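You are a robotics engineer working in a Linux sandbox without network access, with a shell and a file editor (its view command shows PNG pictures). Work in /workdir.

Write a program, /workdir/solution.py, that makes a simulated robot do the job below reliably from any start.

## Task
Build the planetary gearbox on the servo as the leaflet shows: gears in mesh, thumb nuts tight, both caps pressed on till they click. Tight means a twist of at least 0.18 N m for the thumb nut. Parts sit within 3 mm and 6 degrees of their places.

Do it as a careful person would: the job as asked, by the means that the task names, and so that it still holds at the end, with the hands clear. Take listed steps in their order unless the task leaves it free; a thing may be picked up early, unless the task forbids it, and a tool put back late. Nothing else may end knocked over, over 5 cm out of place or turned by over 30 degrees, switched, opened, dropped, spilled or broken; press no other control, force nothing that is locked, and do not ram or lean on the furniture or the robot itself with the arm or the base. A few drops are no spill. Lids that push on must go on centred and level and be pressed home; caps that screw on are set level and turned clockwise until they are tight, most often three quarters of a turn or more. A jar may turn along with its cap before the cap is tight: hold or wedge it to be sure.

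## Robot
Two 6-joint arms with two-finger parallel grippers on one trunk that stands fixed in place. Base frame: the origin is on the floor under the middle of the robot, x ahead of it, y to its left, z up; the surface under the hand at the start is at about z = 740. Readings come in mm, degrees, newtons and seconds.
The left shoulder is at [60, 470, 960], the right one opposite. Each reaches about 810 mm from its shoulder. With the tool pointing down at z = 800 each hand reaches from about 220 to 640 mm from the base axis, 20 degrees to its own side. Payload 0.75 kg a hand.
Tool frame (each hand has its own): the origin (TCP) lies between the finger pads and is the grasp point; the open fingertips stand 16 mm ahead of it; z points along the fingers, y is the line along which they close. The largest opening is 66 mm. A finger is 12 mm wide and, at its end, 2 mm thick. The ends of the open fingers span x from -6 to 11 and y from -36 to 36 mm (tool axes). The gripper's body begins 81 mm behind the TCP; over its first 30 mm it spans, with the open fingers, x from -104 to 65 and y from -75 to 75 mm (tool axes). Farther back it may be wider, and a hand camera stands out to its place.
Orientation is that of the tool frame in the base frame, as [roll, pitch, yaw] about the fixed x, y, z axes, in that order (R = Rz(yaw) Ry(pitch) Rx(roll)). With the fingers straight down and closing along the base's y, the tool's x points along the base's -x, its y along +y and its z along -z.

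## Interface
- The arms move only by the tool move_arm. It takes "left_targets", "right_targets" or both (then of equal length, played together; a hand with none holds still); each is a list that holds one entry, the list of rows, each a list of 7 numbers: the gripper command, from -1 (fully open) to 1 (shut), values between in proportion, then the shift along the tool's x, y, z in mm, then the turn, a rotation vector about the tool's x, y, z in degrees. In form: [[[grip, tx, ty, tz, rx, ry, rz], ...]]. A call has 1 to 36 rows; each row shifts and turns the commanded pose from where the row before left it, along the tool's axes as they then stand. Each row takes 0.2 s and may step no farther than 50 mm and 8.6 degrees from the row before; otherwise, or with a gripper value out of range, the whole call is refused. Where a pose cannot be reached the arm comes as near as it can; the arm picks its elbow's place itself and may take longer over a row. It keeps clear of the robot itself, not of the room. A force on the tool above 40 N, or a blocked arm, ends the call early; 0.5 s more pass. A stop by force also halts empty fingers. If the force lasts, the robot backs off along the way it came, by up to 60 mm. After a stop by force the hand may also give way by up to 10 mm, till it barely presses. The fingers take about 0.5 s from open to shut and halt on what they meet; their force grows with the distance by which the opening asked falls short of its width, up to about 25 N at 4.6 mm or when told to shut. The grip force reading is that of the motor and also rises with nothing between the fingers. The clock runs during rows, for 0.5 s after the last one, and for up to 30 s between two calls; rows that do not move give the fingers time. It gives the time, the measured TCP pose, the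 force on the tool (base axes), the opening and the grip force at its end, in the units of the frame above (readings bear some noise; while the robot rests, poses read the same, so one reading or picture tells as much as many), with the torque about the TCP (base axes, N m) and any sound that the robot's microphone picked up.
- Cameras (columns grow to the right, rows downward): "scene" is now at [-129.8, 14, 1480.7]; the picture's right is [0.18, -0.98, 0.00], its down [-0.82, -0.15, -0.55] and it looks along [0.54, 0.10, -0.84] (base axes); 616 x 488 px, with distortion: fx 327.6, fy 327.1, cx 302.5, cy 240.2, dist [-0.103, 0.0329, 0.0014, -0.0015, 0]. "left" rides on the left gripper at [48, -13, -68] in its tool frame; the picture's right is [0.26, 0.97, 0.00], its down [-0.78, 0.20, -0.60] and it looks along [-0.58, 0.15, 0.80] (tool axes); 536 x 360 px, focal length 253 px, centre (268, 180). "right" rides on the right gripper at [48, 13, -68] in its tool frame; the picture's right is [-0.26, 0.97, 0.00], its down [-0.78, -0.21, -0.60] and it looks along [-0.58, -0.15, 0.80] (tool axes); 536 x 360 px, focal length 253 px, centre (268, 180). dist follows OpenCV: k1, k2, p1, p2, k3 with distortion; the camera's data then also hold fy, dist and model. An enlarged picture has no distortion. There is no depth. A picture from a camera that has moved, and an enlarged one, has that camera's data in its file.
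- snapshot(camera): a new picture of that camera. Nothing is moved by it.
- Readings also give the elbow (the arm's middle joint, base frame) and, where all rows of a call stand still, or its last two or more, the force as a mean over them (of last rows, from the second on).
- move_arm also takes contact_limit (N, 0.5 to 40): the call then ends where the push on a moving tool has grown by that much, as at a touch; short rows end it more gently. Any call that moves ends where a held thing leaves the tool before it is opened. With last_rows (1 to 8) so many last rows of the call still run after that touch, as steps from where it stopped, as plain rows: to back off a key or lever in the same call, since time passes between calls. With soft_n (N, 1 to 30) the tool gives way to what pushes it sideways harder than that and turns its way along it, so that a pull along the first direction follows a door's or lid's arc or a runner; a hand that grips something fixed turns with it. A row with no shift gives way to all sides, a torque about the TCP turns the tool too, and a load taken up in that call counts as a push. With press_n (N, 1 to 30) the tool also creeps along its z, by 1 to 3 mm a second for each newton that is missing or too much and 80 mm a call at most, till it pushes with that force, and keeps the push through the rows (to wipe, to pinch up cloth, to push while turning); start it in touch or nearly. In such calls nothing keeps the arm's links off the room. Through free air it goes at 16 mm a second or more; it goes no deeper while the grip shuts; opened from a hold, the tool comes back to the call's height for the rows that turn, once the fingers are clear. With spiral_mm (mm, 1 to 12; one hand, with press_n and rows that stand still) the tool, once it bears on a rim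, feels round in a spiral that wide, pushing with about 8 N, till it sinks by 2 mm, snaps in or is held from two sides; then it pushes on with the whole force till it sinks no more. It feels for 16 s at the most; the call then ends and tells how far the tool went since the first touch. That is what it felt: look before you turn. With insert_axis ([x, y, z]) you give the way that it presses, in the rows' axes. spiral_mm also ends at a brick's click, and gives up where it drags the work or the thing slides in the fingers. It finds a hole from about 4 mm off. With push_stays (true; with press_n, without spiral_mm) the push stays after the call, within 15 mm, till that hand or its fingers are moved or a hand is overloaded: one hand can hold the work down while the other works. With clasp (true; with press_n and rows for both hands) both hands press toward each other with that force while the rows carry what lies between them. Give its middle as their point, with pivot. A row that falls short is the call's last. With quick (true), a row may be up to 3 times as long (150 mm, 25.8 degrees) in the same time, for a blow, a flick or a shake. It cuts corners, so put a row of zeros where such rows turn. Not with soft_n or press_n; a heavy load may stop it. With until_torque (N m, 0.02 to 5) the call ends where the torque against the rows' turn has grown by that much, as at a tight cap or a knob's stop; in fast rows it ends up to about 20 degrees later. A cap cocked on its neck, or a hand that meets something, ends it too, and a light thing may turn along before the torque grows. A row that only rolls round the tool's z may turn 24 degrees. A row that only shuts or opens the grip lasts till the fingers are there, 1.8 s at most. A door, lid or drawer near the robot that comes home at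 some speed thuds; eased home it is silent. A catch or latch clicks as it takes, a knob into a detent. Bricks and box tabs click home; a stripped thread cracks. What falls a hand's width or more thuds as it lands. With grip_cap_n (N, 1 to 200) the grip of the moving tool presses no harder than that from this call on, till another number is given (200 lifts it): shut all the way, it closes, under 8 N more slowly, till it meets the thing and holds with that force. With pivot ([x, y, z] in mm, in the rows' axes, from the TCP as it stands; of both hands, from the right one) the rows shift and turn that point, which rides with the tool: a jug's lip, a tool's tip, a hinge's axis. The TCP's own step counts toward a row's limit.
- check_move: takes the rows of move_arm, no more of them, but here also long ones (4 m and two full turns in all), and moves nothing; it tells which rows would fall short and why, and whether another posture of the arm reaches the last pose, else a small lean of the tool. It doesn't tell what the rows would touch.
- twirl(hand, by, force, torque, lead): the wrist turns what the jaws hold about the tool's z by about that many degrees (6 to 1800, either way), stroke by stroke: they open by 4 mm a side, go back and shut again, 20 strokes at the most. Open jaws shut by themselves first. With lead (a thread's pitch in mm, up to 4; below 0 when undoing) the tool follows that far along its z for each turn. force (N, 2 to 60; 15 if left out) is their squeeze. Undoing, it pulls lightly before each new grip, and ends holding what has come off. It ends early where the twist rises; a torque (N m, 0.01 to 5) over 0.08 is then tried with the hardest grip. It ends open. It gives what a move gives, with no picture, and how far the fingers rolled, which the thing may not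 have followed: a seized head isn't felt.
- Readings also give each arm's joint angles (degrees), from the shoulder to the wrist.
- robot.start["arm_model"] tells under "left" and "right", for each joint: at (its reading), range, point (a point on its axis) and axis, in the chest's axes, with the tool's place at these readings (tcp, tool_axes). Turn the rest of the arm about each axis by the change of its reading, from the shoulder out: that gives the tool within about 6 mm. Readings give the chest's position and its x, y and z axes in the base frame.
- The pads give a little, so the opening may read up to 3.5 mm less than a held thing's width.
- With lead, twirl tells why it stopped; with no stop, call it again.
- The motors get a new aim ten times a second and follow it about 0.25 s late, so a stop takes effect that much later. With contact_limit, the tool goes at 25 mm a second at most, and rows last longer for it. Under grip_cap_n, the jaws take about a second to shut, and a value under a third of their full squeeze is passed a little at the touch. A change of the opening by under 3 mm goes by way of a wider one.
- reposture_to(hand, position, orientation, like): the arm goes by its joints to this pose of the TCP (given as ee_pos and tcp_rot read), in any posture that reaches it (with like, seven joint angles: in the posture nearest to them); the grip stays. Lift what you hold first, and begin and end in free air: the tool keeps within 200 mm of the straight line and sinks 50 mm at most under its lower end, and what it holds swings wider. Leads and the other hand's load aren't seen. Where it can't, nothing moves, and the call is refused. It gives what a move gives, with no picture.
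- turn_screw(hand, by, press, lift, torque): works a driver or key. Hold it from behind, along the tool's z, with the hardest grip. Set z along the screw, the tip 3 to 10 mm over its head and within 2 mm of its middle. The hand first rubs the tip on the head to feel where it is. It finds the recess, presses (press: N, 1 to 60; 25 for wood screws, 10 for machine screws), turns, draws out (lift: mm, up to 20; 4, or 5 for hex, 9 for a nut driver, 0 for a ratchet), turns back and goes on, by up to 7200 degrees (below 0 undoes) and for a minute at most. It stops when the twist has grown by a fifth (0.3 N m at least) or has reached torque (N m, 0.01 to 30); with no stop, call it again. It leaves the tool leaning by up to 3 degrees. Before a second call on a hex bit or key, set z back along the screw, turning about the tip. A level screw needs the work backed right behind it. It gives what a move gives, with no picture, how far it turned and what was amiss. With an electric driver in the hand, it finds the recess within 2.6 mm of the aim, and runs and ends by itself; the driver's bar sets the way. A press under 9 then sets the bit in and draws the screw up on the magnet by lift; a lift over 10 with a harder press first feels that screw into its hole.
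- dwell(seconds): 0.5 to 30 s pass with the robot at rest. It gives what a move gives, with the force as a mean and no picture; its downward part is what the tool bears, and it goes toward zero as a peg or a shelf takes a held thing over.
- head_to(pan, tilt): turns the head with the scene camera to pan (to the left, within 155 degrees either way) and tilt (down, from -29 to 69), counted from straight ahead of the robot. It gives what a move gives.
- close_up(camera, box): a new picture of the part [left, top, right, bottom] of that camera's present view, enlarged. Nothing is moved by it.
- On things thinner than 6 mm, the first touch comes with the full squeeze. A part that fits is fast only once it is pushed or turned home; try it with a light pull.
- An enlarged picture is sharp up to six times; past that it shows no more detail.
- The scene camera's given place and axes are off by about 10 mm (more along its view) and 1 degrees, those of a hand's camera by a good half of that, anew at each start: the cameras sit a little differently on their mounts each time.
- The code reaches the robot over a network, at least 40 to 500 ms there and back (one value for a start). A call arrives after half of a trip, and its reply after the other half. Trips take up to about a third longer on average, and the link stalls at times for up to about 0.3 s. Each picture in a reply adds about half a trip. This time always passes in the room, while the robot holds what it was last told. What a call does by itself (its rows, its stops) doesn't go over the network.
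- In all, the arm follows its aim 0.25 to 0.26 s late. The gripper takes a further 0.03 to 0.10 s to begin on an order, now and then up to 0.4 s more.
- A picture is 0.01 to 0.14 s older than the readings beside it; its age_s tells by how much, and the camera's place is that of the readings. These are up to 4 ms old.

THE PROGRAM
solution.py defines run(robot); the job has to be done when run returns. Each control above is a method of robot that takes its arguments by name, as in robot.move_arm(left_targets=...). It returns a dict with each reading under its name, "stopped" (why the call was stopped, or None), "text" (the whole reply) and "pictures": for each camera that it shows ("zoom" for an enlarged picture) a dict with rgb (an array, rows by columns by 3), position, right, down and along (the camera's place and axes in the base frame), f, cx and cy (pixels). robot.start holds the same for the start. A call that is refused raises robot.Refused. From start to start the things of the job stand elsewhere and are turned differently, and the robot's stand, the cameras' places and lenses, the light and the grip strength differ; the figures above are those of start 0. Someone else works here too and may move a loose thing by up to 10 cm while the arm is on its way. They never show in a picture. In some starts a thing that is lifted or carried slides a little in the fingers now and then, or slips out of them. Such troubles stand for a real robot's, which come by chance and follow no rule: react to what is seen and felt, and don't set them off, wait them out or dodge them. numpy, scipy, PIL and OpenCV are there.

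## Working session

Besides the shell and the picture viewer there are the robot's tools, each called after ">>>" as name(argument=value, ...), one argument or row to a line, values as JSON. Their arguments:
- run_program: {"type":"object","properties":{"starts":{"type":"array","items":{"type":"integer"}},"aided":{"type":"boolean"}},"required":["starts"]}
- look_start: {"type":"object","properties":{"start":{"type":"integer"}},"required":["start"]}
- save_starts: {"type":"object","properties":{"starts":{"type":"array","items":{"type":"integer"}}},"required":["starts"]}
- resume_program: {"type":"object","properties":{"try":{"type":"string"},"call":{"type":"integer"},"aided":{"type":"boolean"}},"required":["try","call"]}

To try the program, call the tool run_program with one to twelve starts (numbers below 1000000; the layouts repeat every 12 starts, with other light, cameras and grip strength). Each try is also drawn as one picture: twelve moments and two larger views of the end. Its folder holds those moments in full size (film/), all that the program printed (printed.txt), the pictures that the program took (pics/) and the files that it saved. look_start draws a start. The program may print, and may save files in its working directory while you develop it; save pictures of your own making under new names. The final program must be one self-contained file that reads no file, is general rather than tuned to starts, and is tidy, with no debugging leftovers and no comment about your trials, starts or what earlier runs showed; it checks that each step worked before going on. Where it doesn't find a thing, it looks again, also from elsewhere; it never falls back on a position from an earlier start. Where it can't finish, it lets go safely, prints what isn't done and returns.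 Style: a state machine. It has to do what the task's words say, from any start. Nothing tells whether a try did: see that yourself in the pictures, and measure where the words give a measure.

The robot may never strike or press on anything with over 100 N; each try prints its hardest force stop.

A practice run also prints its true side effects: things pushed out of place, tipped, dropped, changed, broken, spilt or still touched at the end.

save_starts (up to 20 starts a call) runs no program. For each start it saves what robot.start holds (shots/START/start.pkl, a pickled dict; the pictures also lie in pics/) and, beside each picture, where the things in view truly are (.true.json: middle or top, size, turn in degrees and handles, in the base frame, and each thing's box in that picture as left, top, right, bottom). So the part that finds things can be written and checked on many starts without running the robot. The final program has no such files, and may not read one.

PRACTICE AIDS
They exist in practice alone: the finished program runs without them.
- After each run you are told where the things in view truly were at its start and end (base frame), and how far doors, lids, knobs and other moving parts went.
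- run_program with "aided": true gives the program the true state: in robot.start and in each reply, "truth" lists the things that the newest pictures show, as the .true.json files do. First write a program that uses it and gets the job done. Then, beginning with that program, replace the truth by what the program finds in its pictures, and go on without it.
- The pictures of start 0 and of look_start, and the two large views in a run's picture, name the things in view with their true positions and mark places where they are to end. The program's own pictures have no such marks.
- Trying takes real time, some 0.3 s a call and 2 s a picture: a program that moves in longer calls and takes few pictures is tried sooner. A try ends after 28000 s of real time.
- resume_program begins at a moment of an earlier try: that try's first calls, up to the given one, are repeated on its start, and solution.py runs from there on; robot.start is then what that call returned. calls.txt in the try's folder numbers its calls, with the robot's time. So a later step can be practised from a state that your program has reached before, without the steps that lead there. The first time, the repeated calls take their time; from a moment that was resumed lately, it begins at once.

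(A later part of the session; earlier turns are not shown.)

```bash
cd /workdir/dev; cat src/85_fit* src/90_job*
```

```text
# ---------------------------------------------------------------- working on the servo

class Seat:
    """Where a part belongs in the servo's frame, and the height of its foot at which it meets what it goes on."""

    def __init__(self, kind, radius, angle, height, entry):
        self.kind, self.radius, self.angle, self.height, self.entry = kind, radius, angle, height, entry

    def point(self, height=None):
        return np.r_[polar(self.radius, self.angle), self.height if height is None else height]


NUT_PITCH, THREAD_START, ROLL_RANGE = 1.0, 84.5, 160.0
TIGHT, IDLE_TWIST = 0.18, 0.03    # N m: what a nut must bear, and what the wrist reads when it turns freely
PINS, STUDS = (0, 120, 240), (60, 180, 300)
SEATS = ([Seat(RING, 0, 0, PLATE_TOP, CARRIER_TOP)]
         + [Seat(BUSH, PIN_CIRCLE, angle, CARRIER_TOP, PIN_TOP) for angle in PINS]
         + [Seat(PLANET, PIN_CIRCLE, angle, 49.5, PIN_TOP) for angle in PINS]
         + [Seat(SUN, 0, 0, 49.3, SHAFT_TOP), Seat(MAGNET, 0, 0, 80.5, SHAFT_TOP)]
         + [Seat(SLEEVE, STUD_CIRCLE, angle, PLATE_TOP, STUD_TOP) for angle in STUDS]
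         + [Seat(COVER, 0, 0, 74.0, STUD_TOP)]
         + [Seat(NUT, STUD_CIRCLE, angle, 78.5, STUD_TOP) for angle in STUDS]
         + [Seat(ENCODER, 0, 0, 85.5, 95.4)])


class Fitter(Cell):
    """The steps that move the servo and put parts on it."""

    def stud_reach(self, centre):
        """How far the left arm must reach for the farthest stud, with the servo at a place."""
        return max(self.left.distance(centre + self.servo[:3, :3] @ np.r_[polar(STUD_CIRCLE, angle), 0]) for angle in STUDS)

    def lane(self, goal):
        """The discs (centre, radius) that must be free of parts for the servo to slide to a goal and be worked on."""
        return [(point, SERVO_RADIUS - 4) for point in np.linspace(self.servo[:3, 3], goal, 5)[1:]] + [(goal, SERVO_RADIUS + 18)]

    def in_the_way(self, discs):
        return [part for kind in KINDS for part in self.likeliest(kind)
                if any(part.apart(centre) < radius + max(kind.radius, 14) for centre, radius in discs)]

    def working_place(self, away_from=None):
        """A place on the board, with few parts in the way, where the left hand reaches all studs from straight above."""
        foot = self.servo[:3, 3]
        goals = [foot + np.r_[polar(length, angle), 0] for length in range(10, 200, 4) for angle in range(0, 360, 5)]
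        goals = [goal for goal in goals if self.bench.inland(goal) > 58 and (500 if away_from else 560) < self.stud_reach(goal) < 574]
        if away_from:
            goals = [goal for goal in goals if away_from.apart(goal) > 130 and (goal - foot) @ (away_from.middle - foot) < 0]
        if not goals:
            raise Trouble("the servo has no place within reach")
        return min(goals, key=lambda goal: norm(goal - foot) + sum(15 + part.kind.radius for part in self.in_the_way(self.lane(goal))))

    def brace_board(self, arm):
        """Presses the board down with the shut fingers, so that it stays where it is."""
        space, points = self.space(), hand_points(0)
        spots = place(self.bench.board, [(x, y, 12) for x in range(-320, 321, 20) for y in range(-320, 321, 20)])
        poses = [arm.stance(spot, tilt) for spot in spots[self.bench.inland(spots) > 20] for tilt in (0, 15)]
        pose = min((pose for pose in poses if arm.reaches(raised(pose, HOVER), 6)),
                   key=lambda pose: 0.05 * arm.distance(pose[:3, 3]) - min(space.gap_to_things(place(pose, points)), 30))
        arm.grip = 1
        self.travel(arm, raised(pose, 20))
        arm.move(raised(pose, -5), step=4)
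        log("brace", pose[:3, 3], arm.tool[:3, 3], arm.force)  #D

    def shift_servo(self, goal):
        """Slides the servo over the board to a new place, by the stoutest post in its middle."""
        height, waist = (98, COVER.waist) if not self.missing(COVER) else (90, SUN.waist) if not self.missing(SUN) else (80, 8)
        arm, helper = self.left, self.right
        arm.grip = 1 - 2 * (waist + 16) / OPEN_WIDTH
        tilt = 15 if max(arm.distance(goal), arm.distance(self.servo[:3, 3])) > 555 else 0
        self.travel(arm, backed(arm.stance(place(self.servo, (0, 0, height)), tilt), 50))
        self.see_servo(arm, (0, 0, height))
        self.brace_board(helper)
        grip = arm.stance(place(self.servo, (0, 0, height)), tilt)
        arm.move(backed(grip, 32))
        arm.settle(backed(grip, 32), 2, 2, 2)
        arm.move(grip, step=8)
        arm.jaws(0)
        start, run = arm.tool, np.r_[goal[:2] - self.servo[:2, 3], 0]
        aim = moved = np.zeros(3)
        while norm(run - moved) > 6 and norm(aim - moved) < 36:
            more = (run - moved) * (1 + 4 / norm(run - moved))
            more *= min(1, 14 / norm(more)) if aim.any() else 1
            path = [arm.solve(frame(aim + more * share + (0, 0, 4)) @ start) for share in np.linspace(0, 1, int(norm(more) / 4) + 2)[1:]]
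            free = arm.follow(path, still=2)
            aim, moved = aim + more, (arm.tool[:3, 3] - start[:3, 3]) * (1, 1, 0)
            log("drag", run, aim, moved, arm.force)  #D
            if not free:
                break
        log("shifted", run, moved, arm.force, truth("servo"), truth("ring"))  #D
        arm.relax()
        self.servo = frame(moved) @ self.servo
        arm.jaws(waist + 16)
        arm.move(backed(arm.tool, 50), step=15)
        helper.move(raised(helper.tool, 40), step=15)
        self.see_servo(arm, (0, 0, height), 8)

    def tool_at(self, arm, seat, yaw, height):
        """The tool's pose that holds the part's foot at a height over its seat, with the camera on the side `yaw`."""
        load = arm.held
        spin = yaw - bearing(inv(load.pose)[:3, 0])
        spin = 120 * round(spin / 120) if load.kind is COVER else spin
        return self.servo @ frame(seat.point(height), rot("z", spin)) @ inv(load.pose)

    def best_yaw(self, arm, seat):
        """The side on which the camera sees the seat well and the fingers pass between the posts."""
        def cost(yaw):
            pose = self.tool_at(arm, seat, yaw, seat.entry + 12)
            if seat.kind is RING:
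                fault = abs(abs(wrap(bearing((inv(self.servo) @ pose)[:3, 3]), 120)) - 37)
            elif seat.kind is NUT:
                fault = 0.05 * abs(wrap(yaw - seat.angle)) + 0.2 * max(0, 80 - arm.solve(pose)[5])
            else:
                fault = 0.2 * abs(wrap(yaw - seat.angle - 180 * (seat.kind is not SLEEVE)) if seat.radius else wrap(yaw, 60))
            return fault + awkwardness(arm, pose)
        return min(range(-180, 180, 5), key=cost)

    def foot(self, arm):
        """Where the held part's foot is, in the servo's frame."""
        return (inv(self.servo) @ arm.tool @ arm.held.pose)[:3, 3]

    def line_up(self, arm, seat):
        """Brings the held part just over its post. Returns the side of the camera."""
        yaw = self.best_yaw(arm, seat)
        clear = max(seat.entry, SHAFT_TOP if seat.kind is RING else 0)
        self.travel(arm, self.tool_at(arm, seat, yaw, clear + (30 if seat.kind is NUT else 16)))
        self.see_load(arm)
        self.see_servo(arm, seat.point(seat.entry))
        for height in sorted({clear + 4, seat.entry + 4}, reverse=True):
            over = self.tool_at(arm, seat, yaw, height)
            arm.move(over, step=5, ease=2)
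            arm.settle(over, 0.8 if height == seat.entry + 4 else 2, 1.8)
        return yaw

    def lower(self, arm, seat, yaw, height, stir=0.0, twist=0.0):
        """Lowers the held part toward a height, then stirs it by so many mm and twists it by so many degrees."""
        start = self.foot(arm)[2]
        poses = [self.tool_at(arm, seat, yaw, z) for z in np.linspace(start, height, int(abs(start - height) / 2) + 2)[1:]]
        for angle in range(30, 721, 30) if stir else ():
            swell = min(angle, 720 - angle, 180) / 180
            poses.append(frame((*polar(stir * swell, angle), 0))
                         @ self.tool_at(arm, seat, yaw + twist * np.sin(np.radians(angle / 2)), height))
        if not arm.follow([arm.solve(pose) for pose in poses], still=2):
            raise Trouble(f"the {seat.kind.name} met something hard")
        log("lower", seat.kind.name, height, stir, "foot", self.foot(arm) - seat.point(0), "lean", lean(arm.tool @ arm.held.pose), arm.force, arm.width)  #D

    def work_down(self, arm, seat, yaw):
        """Lowers the held part by light pushes, and wiggles it where it sticks, till it is down or will go no farther."""
        stuck = 0
        for _ in range(24):
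            before = self.foot(arm)[2]
            if before < seat.height + (1.7 if stuck else 0.5) or arm.clicked or stuck > 3:
                return
            aim = max(before - (6 if stuck else 9), seat.height - 3.5)
            self.lower(arm, seat, yaw, aim, 1.2 * stuck, 8 * stuck * (seat.kind in (PLANET, SUN)))
            stuck = stuck + 1 if self.foot(arm)[2] > aim + 2.5 and (not stuck or self.foot(arm)[2] > before - 2) else 0

    def let_go(self, arm, width):
        arm.jaws(width + 8)
        arm.held = None
        arm.move(arm.within_reach(raised(arm.tool, 40)), step=10)

    def retake(self, arm, seat, height):
        """Grips a part that has stayed at a height on its post, with the hand turned as it is."""
        part = Part(seat.kind, self.servo @ frame(seat.point(height)))
        grasp = Grasp(arm, part, bearing((arm.tool[:3, :3] @ FINGERS_DOWN)[:, 0]), 0)
        arm.jaws(grasp.opening)
        self.close_on(grasp)

    def press_cap(self, arm, seat, height):
        """Pushes a cap home with the shut fingertips, ever harder till it clicks."""
        touch = arm.stance(place(self.servo, seat.point(height + seat.kind.height)) + FINGERTIP) @ frame((-3, 0, 0))
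        arm.grip = 1
        self.travel(arm, raised(touch, 22))
        arm.move(raised(touch, 4), step=6)
        arm.settle(raised(touch, 4), 1.2, 2)
        arm.move(raised(touch, -2), step=2)
        for newtons in range(8, 33, 6):
            if not arm.press(newtons) or arm.clicked:
                break
            log("press", newtons, arm.force, gap(touch, arm.tool))  #D
        arm.relax()
        arm.move(arm.within_reach(raised(touch, 34)), step=10)

    def regrip_nut(self, arm, seat, height, roll):
        """Lets go of the nut on its stud, rolls the hand back to a joint angle and grips it anew, centred by a look."""
        arm.relax()
        arm.jaws(NUT.waist + 10)
        arm.held = None
        arm.roll(arm.joints[5] - roll)
        prior = self.servo @ frame(seat.point(height))
        view = arm.look(place(prior, (0, 0, 7)), 35)
        fit = search(view, NUT.shape, [inv(view.eye) @ prior], doubt([4, 4, 0.6, 0.3, 0.3, 1]), 6)[0]
        shot("nut", view, [(NUT.shape, fit.pose)])  #D
        nut = (view.eye @ fit.pose)[:3, 3]
        log("nut", height, fit.score, nut - prior[:3, 3], truth("servo"), [t for t in truth("nut") if norm(np.subtract(t[1], nut)) < 25])  #D
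        if fit.score < 0.4:
            raise Trouble("the thumb nut does not show on its stud")
        self.servo = frame((nut - prior[:3, 3]) * (1, 1, 0)) @ self.servo
        level = rot("z", bearing((arm.tool[:3, :3] @ FINGERS_DOWN)[:, 0])) @ FINGERS_DOWN
        arm.settle(frame(nut + FINGERTIP + (0, 0, 4), level) @ frame((-0.4, 0, 0)), 1.0, 1.3, 4)
        arm.jaws(0)
        if abs(arm.width - NUT.waist) > 5:
            raise Trouble("the fingers missed the thumb nut")

    def stroke(self, arm, seat, height):
        """Turns the gripped nut as far as the wrist goes. Returns its new height and whether it ran freely."""
        start = arm.joints[5]
        free = arm.roll(start + ROLL_RANGE, 24 if height > seat.height + 1.4 else 10, until_torque=0.12)
        log("stroke", free, start - arm.joints[5], arm.twist, arm.force, arm.width, self.foot(arm) if arm.held else "")  #D
        return max(height - NUT_PITCH * (start - arm.joints[5]) / 360, seat.height), free

    def start_nut(self, arm, seat, yaw, stir):
        """Presses the held nut on its stud and turns it. Returns its height, or None if a light pull lifts it off again."""
        self.lower(arm, seat, yaw, seat.entry - 3, stir)
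        arm.press(4)
        log("pressed", self.foot(arm) - seat.point(0), arm.force)  #D
        height, _ = self.stroke(arm, seat, THREAD_START)
        arm.relax()
        start = arm.tool
        arm.follow([arm.solve(raised(start, rise)) for rise in (2, 4, 6, 7)], still=2, stride=9)
        log("pulled", arm.tool[:3, 3] - start[:3, 3], arm.force)  #D
        return height if arm.tool[2, 3] - start[2, 3] < 4.8 else None

    def run_down(self, arm, seat, height):
        """Turns the nut down its stud, stroke by stroke. Tells whether it met its seat."""
        for _ in range(10):
            self.regrip_nut(arm, seat, height, ROLL_RANGE)
            height, free = self.stroke(arm, seat, height)
            if not free and height < seat.height + 1.5:
                return True
        return False

    def tighten(self, arm, seat):
        """Twists the seated nut with the hardest grip till the fingers slip. Returns the twist that it bore."""
        twists = []
        for roll in (20, 100, -60, 60):
            self.regrip_nut(arm, seat, seat.height, roll)
            readings = []
            for _ in range(3):
                arm.roll(11, 3)
                readings.append(-arm.twist - IDLE_TWIST)
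            twists.append(np.median(readings))
            log("tighten", np.array(readings), arm.force, arm.width)  #D
            if len(twists) > 1 and max(twists) > TIGHT:
                break
        arm.relax()
        return max(twists)

    def see_seated(self, arm, seat):
        """How far over its seat the part shows on its post, or None where it does not show there."""
        self.see_servo(arm, seat.point())
        kind = seat.kind
        view = arm.look(place(self.servo, seat.point(seat.height + kind.height / 2)), kind.radius + 20)
        solids = [(x - seat.point()[0], y - seat.point()[1], radius, bottom, top)
                  for x, y, radius, bottom, top in servo_shape(self.mounted).solids]
        found = []
        for height in np.arange(seat.height - 1.5, seat.entry + 2, 1.5):
            shape = Shape(kind.bodies, kind.blockers + [(x, y, r, low - height, high - height) for x, y, r, low, high in solids],
                          kind.shape.spacing)
            prior = inv(view.eye) @ self.servo @ frame(seat.point(height))
            found.append((refine([(view, shape)], prior, prior, doubt([0.4, 0.4, 1.5, 0.7, 0.7, 0.5]), (3, 2, 1.5, 1)), shape))
        fit, shape = max(found, key=lambda option: option[0].evidence)
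        offset = (inv(self.servo) @ view.eye @ fit.pose)[:3, 3] - seat.point()
        shot("seated", view, [(shape, fit.pose)], kind=kind.name, servo=self.servo)  #D
        log("seated", kind.name, fit.score, fit.evidence, likeness(view, kind, fit.pose), offset, lean(view.eye @ fit.pose))  #D
        return offset[2] if fit.score > 0.45 else None
# ---------------------------------------------------------------- the job

class Job(Fitter):
    """The state machine. Each state is a method `on_<name>` that returns the name of the next one."""

    def __init__(self, robot):
        super().__init__(robot)
        self.todo = list(SEATS)
        self.faults = []
        self.home = self.goal = self.cramped = self.grasp = self.after_pick = self.yaw = self.height = None
        self.rounds = self.setbacks = self.retries = self.shifts = self.twist = 0

    def run(self, state="calibrate"):
        while state != "end":
            checkpoint(self, state)  #D
            try:
                state = getattr(self, "on_" + state)()
            except Rethink as news:
                log("rethink", news)  #D
                state = "end" if state == "give_up" else "decide"
            except Exception as trouble:
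                log("TROUBLE", trouble if isinstance(trouble, Trouble) else _tb.format_exc())  #D
                self.setbacks += 1
                state = "end" if state == "give_up" else "recover" if self.setbacks < 9 else "give_up"
                if state != "recover":
                    self.faults.append(str(trouble))
        for fault in self.faults + [f"a {seat.kind.name} is not fitted" for seat in self.todo]:
            print("Not done:", fault)

    @property
    def seat(self):
        return self.todo[0]

    def on_calibrate(self):
        self.calibrate()
        self.home = self.servo[:3, 3]
        return "survey"

    def on_survey(self):
        self.survey()
        return "decide"

    def on_decide(self):
        if not self.todo:
            return "finish"
        kind = self.seat.kind
        self.rounds += 1
        if self.rounds > 40:
            self.faults.append(f"the {kind.name} cannot be taken in a useful way")
            return "give_up"
        self.goal = self.servo_goal()
        self.reserved = [] if self.goal is None else self.lane(self.goal)
        for arm in self.arms:
            if arm.held:
                ready = arm is self.left and arm.held.kind is kind and arm.held.pose[2, 2] < -0.96
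                return "line_up" if ready and self.goal is None and self.setbacks % 3 != 2 else "land"
        if self.goal is not None:
            blockers = [part for part in self.in_the_way(self.reserved) if part is not self.cramped]
            return self.ferry(blockers) if blockers else "shift"
        parts = self.likeliest(kind)
        if not parts:
            return "search"
        direct = [grasp for part in parts for grasp in grasps(self.left, part, self.space(part), [0])[:1]]
        if direct and min(grasp.cost for grasp in direct) < 25:
            self.grasp, self.after_pick = min(direct, key=lambda grasp: grasp.cost - 10 * grasp.part.score), "line_up"
            return "pick"
        spots, rooms = self.spots(parts[0])
        if rooms.min(axis=0).max() < 16:
            spot = spots[np.argmin((rooms < 20).sum(axis=0) + 0.002 * norm(spots - parts[0].middle, axis=1))]
            self.reserved = [(spot, kind.radius + 20)]
            return self.ferry([part for part in self.in_the_way(self.reserved) if part is not parts[0]] or parts)
        return self.ferry(parts)

    def servo_goal(self):
        """Where the servo has to be slid before the next seat is filled, or None. For the last one it goes back home."""
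        foot = self.servo[:3, 3]
        if self.cramped:
            return self.working_place(self.cramped)
        if self.seat.kind is not ENCODER:
            return self.working_place() if self.stud_reach(foot) > 586 else None
        inward = np.r_[(self.left.shoulder - self.home)[:2], 0] / self.left.distance(self.home)
        goal = self.home + inward * max(0, self.left.distance(self.home) - 570)
        astray = norm((goal - foot)[:2]) > 15 and self.shifts < 2
        return goal if astray or self.left.distance(foot) > 586 else None

    def ferry(self, parts):
        """Sets out to move the first of some parts that can be moved, else to make room round one of them."""
        neighbours = [other for part in parts for other in self.in_the_way([(part.middle, part.kind.radius + 22)]) if other not in parts]
        for part in parts + neighbours:
            plan = self.plan_ferry(part)
            if plan:
                self.grasp, self.after_pick = plan[1], "land"
                return "pick"
            if part.apart(self.servo[:3, 3]) < 122 and not self.cramped:
                self.cramped = part
                return "decide"
        self.ghosts.append(parts[0])
        self.cramped = None
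        raise Trouble(f"the {parts[0].kind.name} cannot be brought within reach")

    def on_search(self):
        self.survey()
        if not any(part.kind is self.seat.kind for part in self.parts) and not self.sweep(self.seat.kind):
            raise Trouble(f"no {self.seat.kind.name} is to be seen")
        return "decide"

    def on_shift(self):
        self.shifts += 1
        self.cramped = None
        self.shift_servo(self.goal)
        return "survey"

    def on_pick(self):
        log("grasp", self.grasp.arm.side, self.grasp.part.kind.name, self.grasp.part.middle, self.grasp.yaw, self.grasp.tilt, self.grasp.cost, self.after_pick)  #D
        self.pick(self.grasp)
        return self.after_pick

    def on_land(self):
        self.put_down(self.left if self.left.held else self.right)
        return "decide"

    def on_line_up(self):
        self.left.clicked = False
        self.yaw = self.line_up(self.left, self.seat)
        return "start_nut" if self.seat.kind is NUT else "lower"

    def on_lower(self):
        arm, seat = self.left, self.seat
        self.work_down(arm, seat, self.yaw)
        if self.foot(arm)[2] > max(seat.entry - 4, seat.height + 2.5):
            raise Trouble(f"the {seat.kind.name} does not go on")
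        self.let_go(arm, seat.kind.waist)
        return "check"

    def on_start_nut(self):
        self.height = self.start_nut(self.left, self.seat, self.yaw, 1.5 * bool(self.setbacks))
        if self.height is None:
            raise Trouble("the thumb nut does not catch its thread")
        return "screw"

    def on_screw(self):
        arm, seat = self.left, self.seat
        self.twist = self.tighten(arm, seat) if self.run_down(arm, seat, self.height) else 0
        self.let_go(arm, NUT.waist)
        return "check"

    def on_check(self):
        arm, seat = self.left, self.seat
        rise = self.see_seated(arm, seat)
        log(truth("servo"), truth(seat.kind.name))  #D
        if rise is None:
            raise Trouble(f"the {seat.kind.name} is not on its post")
        self.height = seat.height + rise
        capped = seat.kind in (MAGNET, ENCODER)
        if rise > 2 and not (capped and arm.clicked) or capped and not arm.clicked or seat.kind is NUT and self.twist < TIGHT:
            self.retries += 1
            if self.retries < 4:
                return "press" if capped and rise < 7 else "retake"
            self.faults.append(f"a {seat.kind.name} may not be home")
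        self.mounted.append((seat.kind, seat.point()))
        self.todo.pop(0)
        self.rounds = self.setbacks = self.retries = self.shifts = 0
        return "decide"

    def on_retake(self):
        self.retake(self.left, self.seat, self.height)
        return "screw" if self.seat.kind is NUT else "lower"

    def on_press(self):
        self.press_cap(self.left, self.seat, self.height)
        return "check"

    def on_recover(self):
        """Gets both hands clear, keeping hold of a part that is still in the fingers."""
        if self.bench is None:
            return "calibrate"
        self.cramped = None
        for arm in self.arms:
            self.withdraw(arm)
        return "survey"

    def on_finish(self):
        for arm in self.arms:
            self.park(arm)
        return "end"

    def on_give_up(self):
        for arm in self.arms if self.bench else ():
            self.withdraw(arm)
            if arm.held:
                self.put_down(arm)
            self.park(arm)
        return "end"


def run(robot):
    Job(robot).run()
```

```bash
cd /workdir/dev; cat src/40_arm* src/60_bench*
```

```text
# ---------------------------------------------------------------- the arms

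TOOL_LENGTH, FOREARM, UPPER_ARM, WRIST_REACH = 199.72, 300.0, np.array([59.5, 0.0, 300.0]), 599.0
FINGERS_DOWN = np.diag([-1.0, 1.0, -1.0])
OPEN_WIDTH, FINGERTIP = 66.0, np.array([0.0, 0.0, 16.0])
JOINT_LOW = np.array([-170, -95, 26, -120, 14, -168.0])
JOINT_HIGH = np.array([170, 68.5, 165, 120, 122, 168.0])
FRICTION = np.array([0.14, 0, 0.38, 0.18, 0.25, 0.25])    # degrees by which a moving joint trails its command
GIVE = np.array([0, 0.18, 0.28, 0, 0, 0])                 # degrees by which a joint yields to 1 N m
SHOULDER_DROOP, SHOULDER_FRICTION, ELBOW_DROOP = -0.00245, 0.00175, -0.38    # the first two per mm of the wrist's reach


class Arm:
    """One arm: its kinematics with calibrated errors, its camera, and moves that allow for friction."""

    def __init__(self, robot, side):
        self.robot, self.side = robot, side
        self.sign = -1 if side == "left" else 1
        self.shoulder = np.add(robot.start["chest position"], robot.start["arm_model"][side]["point"][1])
        self.offsets = np.zeros(6)
        self.heading = np.zeros(6)
        self.grip = -1.0
        self.held = None
        self.clicked = False
        self._read(robot.start)
        self.command = self.forward(self.joints)
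        picture = robot.start["pictures"][side]
        self.camera = Camera(robot, side, picture)
        self.mount = self.stated_mount = inv(self.command) @ camera_pose(picture)

    # kinematics

    def forward(self, joints):
        a, b, c, d, e, f = np.radians(joints)
        axes = about_z(self.sign * a) @ about_y(b)
        elbow = self.shoulder + axes @ UPPER_ARM
        axes = axes @ about_y(c)
        wrist = elbow + FOREARM * axes[:, 2]
        axes = axes @ about_z(self.sign * d) @ about_y(e) @ about_z(self.sign * f)
        return frame(wrist + TOOL_LENGTH * axes[:, 2], axes)

    def inverse(self, pose):
        """Joint angles for a pose; the arm is stretched out where the pose is too far away."""
        wrist = pose[:3, 3] - TOOL_LENGTH * pose[:3, 2] - self.shoulder
        upper, crook = norm(UPPER_ARM), np.arctan2(UPPER_ARM[0], UPPER_ARM[2])
        bend = np.arccos(np.clip((wrist @ wrist - upper ** 2 - FOREARM ** 2) / (2 * upper * FOREARM), -1, 1))
        swing = np.arctan2(wrist[1], wrist[0])
        lift = (np.arctan2(np.hypot(*wrist[:2]), wrist[2]) - crook
                - np.arctan2(FOREARM * np.sin(bend), upper + FOREARM * np.cos(bend)))
        hand = (about_z(swing) @ about_y(lift + bend + crook)).T @ pose[:3, :3]
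        return np.degrees([self.sign * swing, lift, bend + crook, self.sign * np.arctan2(hand[1, 2], hand[0, 2]),
                           np.arccos(np.clip(hand[2, 2], -1, 1)), self.sign * np.arctan2(hand[2, 1], -hand[2, 0])])

    def solve(self, pose):
        """The joint readings at which the tool truly has this pose."""
        return self.inverse(pose) - self.offsets

    def reaches(self, pose, spare=0.0):
        joints = self.solve(pose)
        return bool((joints >= JOINT_LOW + spare).all() and (joints <= JOINT_HIGH).all())

    def within_reach(self, pose):
        """A pose, drawn in toward the shoulder if the arm would be all but stretched there."""
        wrist = pose[:3, 3] - TOOL_LENGTH * pose[:3, 2] - self.shoulder
        excess = np.hypot(*wrist[:2]) - np.sqrt(max(WRIST_REACH ** 2 - wrist[2] ** 2, 0))
        return frame((*polar(-max(excess, 0), bearing(wrist)), 0)) @ pose

    def distance(self, point):
        return np.hypot(*(point[:2] - self.shoulder[:2]))

    def stance(self, point, tilt=0.0, roll=0.0):
        """A tool pose with the fingers down, tilted outward and rolled; at roll 0 the camera is on the near side."""
        swing = bearing(np.asarray(point) - self.shoulder)
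        return frame(point, rot("z", swing) @ rot("y", -tilt) @ rot("z", roll) @ FINGERS_DOWN)

    def _attitude(self, pose):
        axes = rot("z", -bearing(pose[:3, 3] - self.shoulder)) @ pose[:3, :3] @ FINGERS_DOWN
        return Rotation.from_matrix(axes).as_euler("XYZ", degrees=True)

    def _with_attitude(self, point, attitude):
        return frame(point, rot("z", bearing(point - self.shoulder)) @ rot("XYZ", attitude) @ FINGERS_DOWN)

    @property
    def tool(self):
        return self.forward(self.joints + self.offsets)

    # readings

    def _polish(self, joints, pose):
        """Joint angles that agree with a pose reading, which has finer steps than they have."""
        here = self.forward(joints)
        rows = np.array([gap(here, self.forward(joints + 0.01 * unit)) * 100 for unit in np.eye(6)]).T
        return joints + np.linalg.solve(rows.T @ rows + 0.3 * np.eye(6), rows.T @ gap(here, pose))

    def _read(self, reply):
        side = self.side
        pose = frame(reply[side + "_ee_pos"], rot("xyz", reply[side + "_tcp_rot"]))
        self.joints = self._polish(np.delete(reply[side + "_joint angles"], 2), pose)
        self.width = reply[side + "_width"]
        self.force = np.array(reply[side + "_wrist_force"])
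        self.twist = self.tool[:3, 2] @ reply[side + "_moment"]
        for sound in re.findall("snap|click|pop", "".join(re.findall("heard:.*", reply["text"]))):
            self.clicked = sound != "pop"
        self.reply = reply

    def _lose_step(self):
        self.heading = np.zeros(6)
        self.command = self.forward(self.joints + self.lead(self.joints))

    # moves

    def lead(self, joints):
        """How far the command must lie beyond a joint's angle for it to get there, against weight and friction."""
        reach = 306 * np.sin(np.radians(joints[1] + 11.2)) + FOREARM * np.sin(np.radians(joints[1] + joints[2]))
        shoulder = reach * (SHOULDER_DROOP + self.heading[1] * SHOULDER_FRICTION)
        return self.heading * FRICTION + [0, shoulder, ELBOW_DROOP, 0, 0, 0]

    def send(self, commands, stride=48.0, **options):
        """Plays commanded poses as rows of at most `stride` mm. Tells whether all of them ran."""
        rows = []
        for command in commands:
            step = gap(self.command, command)
            count = int(max(norm(step[:3]) / stride, norm(step[3:]) / 8.4)) + 1
            for k in range(count, 0, -1):
                step = gap(self.command, command) / k
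                rows.append([float(self.grip), *map(float, step)])
                self.command = self.command @ nudge(step)
        return self._play(rows, **options)

    def _play(self, rows, **options):
        for first in range(0, len(rows), 36):
            self._read(self.robot.move_arm(**{self.side + "_targets": [rows[first:first + 36]]}, **options))
            if self.reply["stopped"] or "out of reach" in self.reply["text"]:
                self._lose_step()
                self.command = self.forward(self.joints)
                return False
        return True

    def follow(self, path, still=0, **options):
        """Goes through joint readings, leading each joint by the amount that friction holds it back."""
        last, aim, commands = self.joints, self.inverse(self.command), []
        for joints in path:
            moving = np.abs(joints - last) > 0.04
            self.heading = np.where(moving, np.sign(joints - last), self.heading)
            last = np.where(moving, joints, last)
            aim = np.where(moving, joints + self.lead(joints), aim)
            aim[2] = max(aim[2], 15)
            commands.append(self.forward(aim))
        return self.send(commands + commands[-1:] * still, **options)

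    def roll(self, degrees, rate=24.0, **options):
        """Turns the hand about its own axis by `rate` degrees a row. Tells whether all rows ran."""
        count = int(abs(degrees) / rate) + 1
        self.command = self.command @ nudge([0, 0, 0, 0, 0, degrees])
        return self._play([[float(self.grip), 0, 0, 0, 0, 0, float(degrees / count)]] * count, **options)

    def press(self, newtons):
        """Pushes straight down on what the tool touches, by bending the joints that bear such a force."""
        levers = np.array([self.tool[2, 3] - self.forward(self.joints + self.offsets + 0.01 * unit)[2, 3] for unit in np.eye(6)])
        bend = GIVE * newtons * levers / 1000 / np.radians(0.01)
        self.heading[1:3] = 1
        start = self.inverse(self.command)
        goal = np.where(GIVE > 0, self.joints + self.lead(self.joints) + bend, start)
        return self.send([self.forward(start + (goal - start) * share) for share in (0.25, 0.5, 0.75, 1, 1, 1)])

    def line(self, start, goal, step=40.0, turn=7.0):
        """Tool poses along a straight line."""
        first, last = self._attitude(start), self._attitude(goal)
        run = goal[:3, 3] - start[:3, 3]
        count = int(max(norm(run) / step, norm(last - first) / turn)) + 1
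        return [self._with_attitude(start[:3, 3] + share * run, first + share * (last - first))
                for share in np.arange(1, count + 1) / count]

    def move(self, *goals, step=40.0, ease=4.0):
        """Goes through free air by straight lines, slowly over the last `ease` mm."""
        stops = [self.tool, *goals]
        if not self.reaches(goals[-1], -9):
            raise Trouble(f"the {self.side} arm cannot get there")
        path = [self.solve(pose) for start, goal in zip(stops, goals) for pose in self.line(start, goal, step)]
        before = path[-2] if len(path) > 1 else self.joints
        length = max(norm(gap(self.forward(before), self.forward(path[-1])) * [1, 1, 1, 2, 2, 2]), 1e-6)
        if length > 2 * ease:
            path[-1:-1] = [path[-1] + (before - path[-1]) * ease * k / length for k in (1.0, 0.3)]
        if not self.follow(path, still=1):
            raise Trouble(f"the {self.side} arm was stopped on its way")

    def settle(self, goal, across=0.6, along=1.5, tries=6):
        """Corrects small errors until the fingertips are within the given mm of the goal, sideways and in height."""
        trims = np.zeros(6)
        for attempt in range(tries):
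            miss = place(self.tool, FINGERTIP) - place(goal, FINGERTIP)
            twist = norm(gap(self.tool, goal)[3:])
            log("   settle", miss, twist, self.solve(goal) - self.joints, self.heading.astype(int))  #D
            if max(np.hypot(*miss[:2]) / across, abs(miss[2]) / along, twist / 1.2) < 1 + 0.12 * attempt:
                return
            joints = self._cheapest(goal)
            asked = joints - self.joints
            trims *= (trims * asked > 0) & (np.abs(asked) > 0.04)
            self.follow([joints + trims], still=1, stride=9)
            short = np.clip(joints - self.joints, -0.5, 0.5)
            trims = np.where(short * asked > 0.6 * np.minimum(asked ** 2, 0.25), np.clip(trims + 0.7 * short, -0.5, 0.5), 0)

    def _cheapest(self, goal):
        """Joint readings that bring the fingertips to the goal while the wrist, which sticks and slips, stays as it is."""
        joints = self.solve(goal)
        keep = np.abs(joints - self.joints) < [0, 0, 0, 0.45, 0.45, 0.6]
        joints = np.where(keep, self.joints, joints)
        tips = [place(self.forward(joints + self.offsets + 0.01 * unit), FINGERTIP) for unit in np.eye(7, 6, -1)[:4]]
        rows = (np.array(tips[1:]) - tips[0]).T * 100
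        joints[:3] += np.linalg.solve(rows.T @ rows + 0.05 * np.eye(3), rows.T @ (place(goal, FINGERTIP) - tips[0]))
        return joints

    def synchronise(self):
        """Makes the commanded pose known again, by naming it outright. For free air only."""
        self._lose_step()
        command = self.command
        self._read(self.robot.reposture_to(
            hand=self.side, position=command[:3, 3].tolist(), like=self.reply[self.side + "_joint angles"],
            orientation=Rotation.from_matrix(command[:3, :3]).as_euler("xyz", degrees=True).tolist()))

    def relax(self):
        """Takes all push out of the joints, leaving the tool where it is."""
        self.heading = np.zeros(6)
        self.send([self.forward(self.joints + self.lead(self.joints))], stride=9)

    def jaws(self, width, **options):
        """Opens the fingers to a width, or shuts them with width 0."""
        self.grip = 1 - 2 * min(width, OPEN_WIDTH) / OPEN_WIDTH
        self.send([self.command] * 2, **options)

    def look(self, point=None, radius=0.0):
        """A picture from the hand's camera with the fingers left out, enlarged round a ball where one is given."""
        view = self.camera.look(self.tool @ self.mount, point, radius)
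        for patch in Fingers(self.width).patches():
            view.blank(place(inv(self.mount), patch), 1.5 * view.f / self.camera.focal)
        return view
# ---------------------------------------------------------------- the bench and the loose parts

TABLE_HEIGHT, BOARD_THICKNESS, BOARD_HALF = 740.0, 9.0, np.array([140.0, 315.0])
MAP_ORIGIN, MAP_CELL, MAP_SIZE = np.array([120.0, -480.0]), 2.0, (380, 570)


class Part:
    """A loose part: its pose has the origin at its foot and z along its axis."""

    def __init__(self, kind, pose, score=0.8, evidence=0.0):
        self.kind, self.pose, self.score, self.evidence = kind, pose, score, evidence
        self.inspected = False

    @property
    def middle(self):
        return place(self.pose, (0, 0, self.kind.height / 2))

    @property
    def overturned(self):
        """The pose with the origin at its top and z toward its foot."""
        return self.pose @ frame((0, 0, self.kind.height), rot("y", 180))

    def apart(self, point):
        return np.hypot(*(self.middle[:2] - point[:2]))


class Board:
    """The edges of the board, with the origin in the middle of its top."""

    def edges(self, eye):
        corners = np.c_[BOARD_HALF * [(1, 1), (-1, 1), (-1, -1), (1, -1)], np.zeros(4)]
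        found = []
        for a, b in zip(corners, np.roll(corners, -1, axis=0)):
            points = np.linspace(a, b, 60)[2:-2]
            facing = np.cross(b - a, eye - a)[2] < 0
            for drop, weight in ((0, 0.4), (BOARD_THICKNESS, 1.0)) if facing else ((0, 1.0),):
                found.append((points - (0, 0, drop), np.tile((b - a) / norm(b - a), (len(points), 1)), np.full(len(points), weight)))
        return [np.concatenate(part) for part in zip(*found)]


class Bench:
    """The table, the board on it and the large things round them, mapped from one picture."""

    def __init__(self, view, servo):
        self.top, self.table = servo[2, 3], servo[2, 3] - BOARD_THICKNESS
        poses = [inv(view.eye) @ frame(servo[:3, 3], rot("z", yaw)) for yaw in range(-90, 90, 2)]
        fit = search(view, Board(), poses, doubt([100, 100, 1, 0.1, 0.1, 3]), 150, 6)[0]
        log("board", fit.score, fit.share, (view.eye @ fit.pose)[:3, 3], bearing((view.eye @ fit.pose)[:3, 0]))  #D
        if fit.score < 0.35:
            raise Trouble("the board is not to be seen")
        self.board = levelled(view.eye @ fit.pose)
        self.board[2, 3] = self.top
        flat = self._from_above(view, view.coloured(TABLE_COLOUR), self.table)
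        flat |= self.inland(self._grid(self.top)).reshape(MAP_SIZE) > -8
        taken = cv2.morphologyEx(1 - flat, cv2.MORPH_OPEN, disc(32 / MAP_CELL))
        taken = np.pad(taken[8:-8, 8:-8], 8, constant_values=1)
        self.room = MAP_CELL * (cv2.distanceTransform(1 - taken, cv2.DIST_L2, 5) - cv2.distanceTransform(taken, cv2.DIST_L2, 5))

    @staticmethod
    def _grid(height):
        cells = np.indices(MAP_SIZE).reshape(2, -1).T
        return np.c_[MAP_ORIGIN + MAP_CELL * cells, np.full(len(cells), height)]

    def _from_above(self, view, mask, height):
        pixels = view.pixels(self._grid(height)).reshape(*MAP_SIZE, 2).astype(np.float32)
        return cv2.remap(mask, pixels, None, cv2.INTER_NEAREST)

    @staticmethod
    def _cells(points):
        cells = np.round((np.asarray(points)[..., :2] - MAP_ORIGIN) / MAP_CELL).astype(int)
        return tuple(np.moveaxis(np.clip(cells, 0, np.subtract(MAP_SIZE, 1)), -1, 0))

    def inland(self, points):
        """How far points lie within the board's edge; below zero outside it."""
        local = (np.asarray(points)[..., :2] - self.board[:2, 3]) @ self.board[:2, :2]
        return (BOARD_HALF - np.abs(local)).min(axis=-1)

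    def downhill(self, point):
        """The bearing that leads straight over the board's nearest edge."""
        local = (point[:2] - self.board[:2, 3]) @ self.board[:2, :2]
        axis = np.argmin(BOARD_HALF - np.abs(local))
        return bearing(self.board[:2, axis] * local[axis])

    def level(self, points, margin=0.0):
        return np.where(self.inland(points) > -margin, self.top, self.table)

    def clear(self, points):
        """How far points are from the large things round the work; below zero among them."""
        return self.room[self._cells(points)]


def resting(kind, view, pixel, axes, level):
    """The pose of a part whose middle shows at a pixel and whose lowest point is at a level."""
    centre = np.array([0, 0, kind.height / 2])
    return frame(view.meet(pixel, level - ((kind.hull - centre) @ axes[2]).min()) - axes @ centre, axes)


def likeness(view, kind, pose):
    """How well a part's patch in the picture agrees with the pixels of its colour, from 0 to 1."""
    inside = np.bitwise_or.reduce([view.patch(place(pose, piece)) for piece in kind.pieces[kind is COVER:]])
    if kind is RING:
        inside &= 1 - view.patch(place(pose, drum((44, 8))))
    band = int(np.clip(4 * view.f / pose[2, 3], 2, 25))
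    x, y, width, height = cv2.boundingRect(inside)
    box = np.s_[max(y - band, 0):y + height + band, max(x - band, 0):x + width + band]
    inside, free, mask = inside[box], view.free[box], view.coloured(kind.colour)[box]
    around = cv2.dilate(inside, disc(band)) - inside
    within, without = ((mask * free * region).sum() / max((free * region).sum(), 1) for region in (inside, around))
    return np.clip((within - without) / kind.vivid, 0, 1)


def fit_part(view, kind, pixel, bench, slack, thorough):
    """The part of a kind that shows within `slack` mm of a pixel: upright, or if `thorough` in any posture."""
    spot = view.meet(pixel, bench.top + kind.height / 2)
    inland = bench.inland(spot)
    levels = [level for level, near in ((bench.top, inland > -slack - 8), (bench.table, inland < slack + 8)) if near]

    def attempt(attitudes, levels, deviations, keep):
        poses = [inv(view.eye) @ resting(kind, view, pixel, axes, level) for axes in attitudes for level in levels]
        fits = search(view, kind.shape, poses, doubt(deviations, frame((0, 0, kind.height / 2))), slack, keep)
        alike = [likeness(view, kind, fit.pose) for fit in fits]
        return [Part(kind, view.eye @ fit.pose, fit.score * min(1, 0.4 + fit.share) * like ** 0.5, fit.evidence * like)
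                for fit, like in zip(fits, alike)]

    upright = [rot("z", yaw) for yaw in (range(0, 120, 6) if kind is COVER else [0])]
    found = [part for level in levels for part in attempt(upright, [level], [20, 20, 1.5, 1, 1, 4], 2)]
    for part in found:
        inland = bench.inland(part.pose[:3, 3])
        if inland < -2 if part.pose[2, 3] > bench.top - BOARD_THICKNESS / 2 else inland > 3 - kind.radius:
            part.score *= 0.85
    best = max(found, key=lambda part: part.score)
    if thorough:
        attitudes = []
        if abs(bench.inland(best.pose[:3, 3])) < kind.radius + 6:
            attitudes += [(tilt, bench.downhill(spot)) for tilt in (8, 16, 24, 35, 50, 65) if tilt * kind.radius < 900]
        if best.score < 0.7 and kind.lying:
            attitudes += [(tilt, way) for tilt in [25] + kind.lying for way in range(0, 360, 20)]
        others = attempt([rot("y", 180)], levels, [20, 20, 1.5, 1, 1, 4], 2) if kind.lying else []
        if attitudes:
            yaw = bearing(best.pose[:2, 0])
            attitudes = [rot("z", way) @ rot("y", tilt) @ rot("z", yaw - way) for tilt, way in attitudes]
            others += attempt(attitudes, levels[-1:], [5, 5, 5, 8, 8, 4], 8)
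        best = max([best] + others, key=lambda part: part.evidence * (1.12 if part is best else 1))
    if kind is SLEEVE and best.pose[2, 2] < 0:
        best.pose = best.overturned
    return best


def spot_parts(view, kind, bench, thorough=False):
    """The parts of a kind that the patches of its colour in a picture turn out to be."""
    scale = view.f / norm(view.meet(view.size / 2, bench.top) - view.eye[:3, 3])
    width = kind.waist if kind is COVER else 2 * kind.radius
    mask = cv2.morphologyEx(view.coloured(kind.colour) * view.free, cv2.MORPH_OPEN, disc(max(1, (1.8 if kind.colour is BLACK else 0.7) * scale)))
    count, labels, stats, centres = cv2.connectedComponentsWithStats(cv2.morphologyEx(mask, cv2.MORPH_CLOSE, disc(2 * scale)))
    found = []
    for label in range(1, count):
        spot = view.meet(centres[label], bench.top + kind.height / 2)
        area = stats[label, cv2.CC_STAT_AREA] * (norm(spot - view.eye[:3, 3]) / view.f) ** 2
        fill = area / (width * (0.75 * kind.height + 0.55 * width))
        if (0.4 if kind is COVER else 0.12) < fill < 3.2 and bench.clear(spot) > -12:
            seeds = [centres[label]]
            if fill > 1.3:
                pixels = np.argwhere(labels == label)[:, ::-1].astype(np.float32)
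                seeds += list(cv2.kmeans(pixels, 2, None, (3, 10, 0.5), 2, cv2.KMEANS_PP_CENTERS)[2])
            found += [fit_part(view, kind, seed, bench, 6 + 0.35 * kind.radius, thorough) for seed in seeds]
    return found


def sift(parts, eye, least=0.25):
    """The likeliest parts that can lie there together, as seen from an eye."""
    kept = []
    for part in sorted(parts, key=lambda part: -part.score - 0.25 * (part.kind.radius > 20)):
        sight = part.middle - eye
        crowded = any(norm(np.cross(sight, other.middle - eye)) / norm(sight) < min(other.kind.radius, 24) + 1
                      or other.kind is RING and 36 < part.apart(other.middle) < 57
                      or other.kind is COVER and part.kind is SLEEVE and part.apart(other.middle) < 74 for other in kept)
        if part.score > least and not crowded:
            kept.append(part)
    return kept
```

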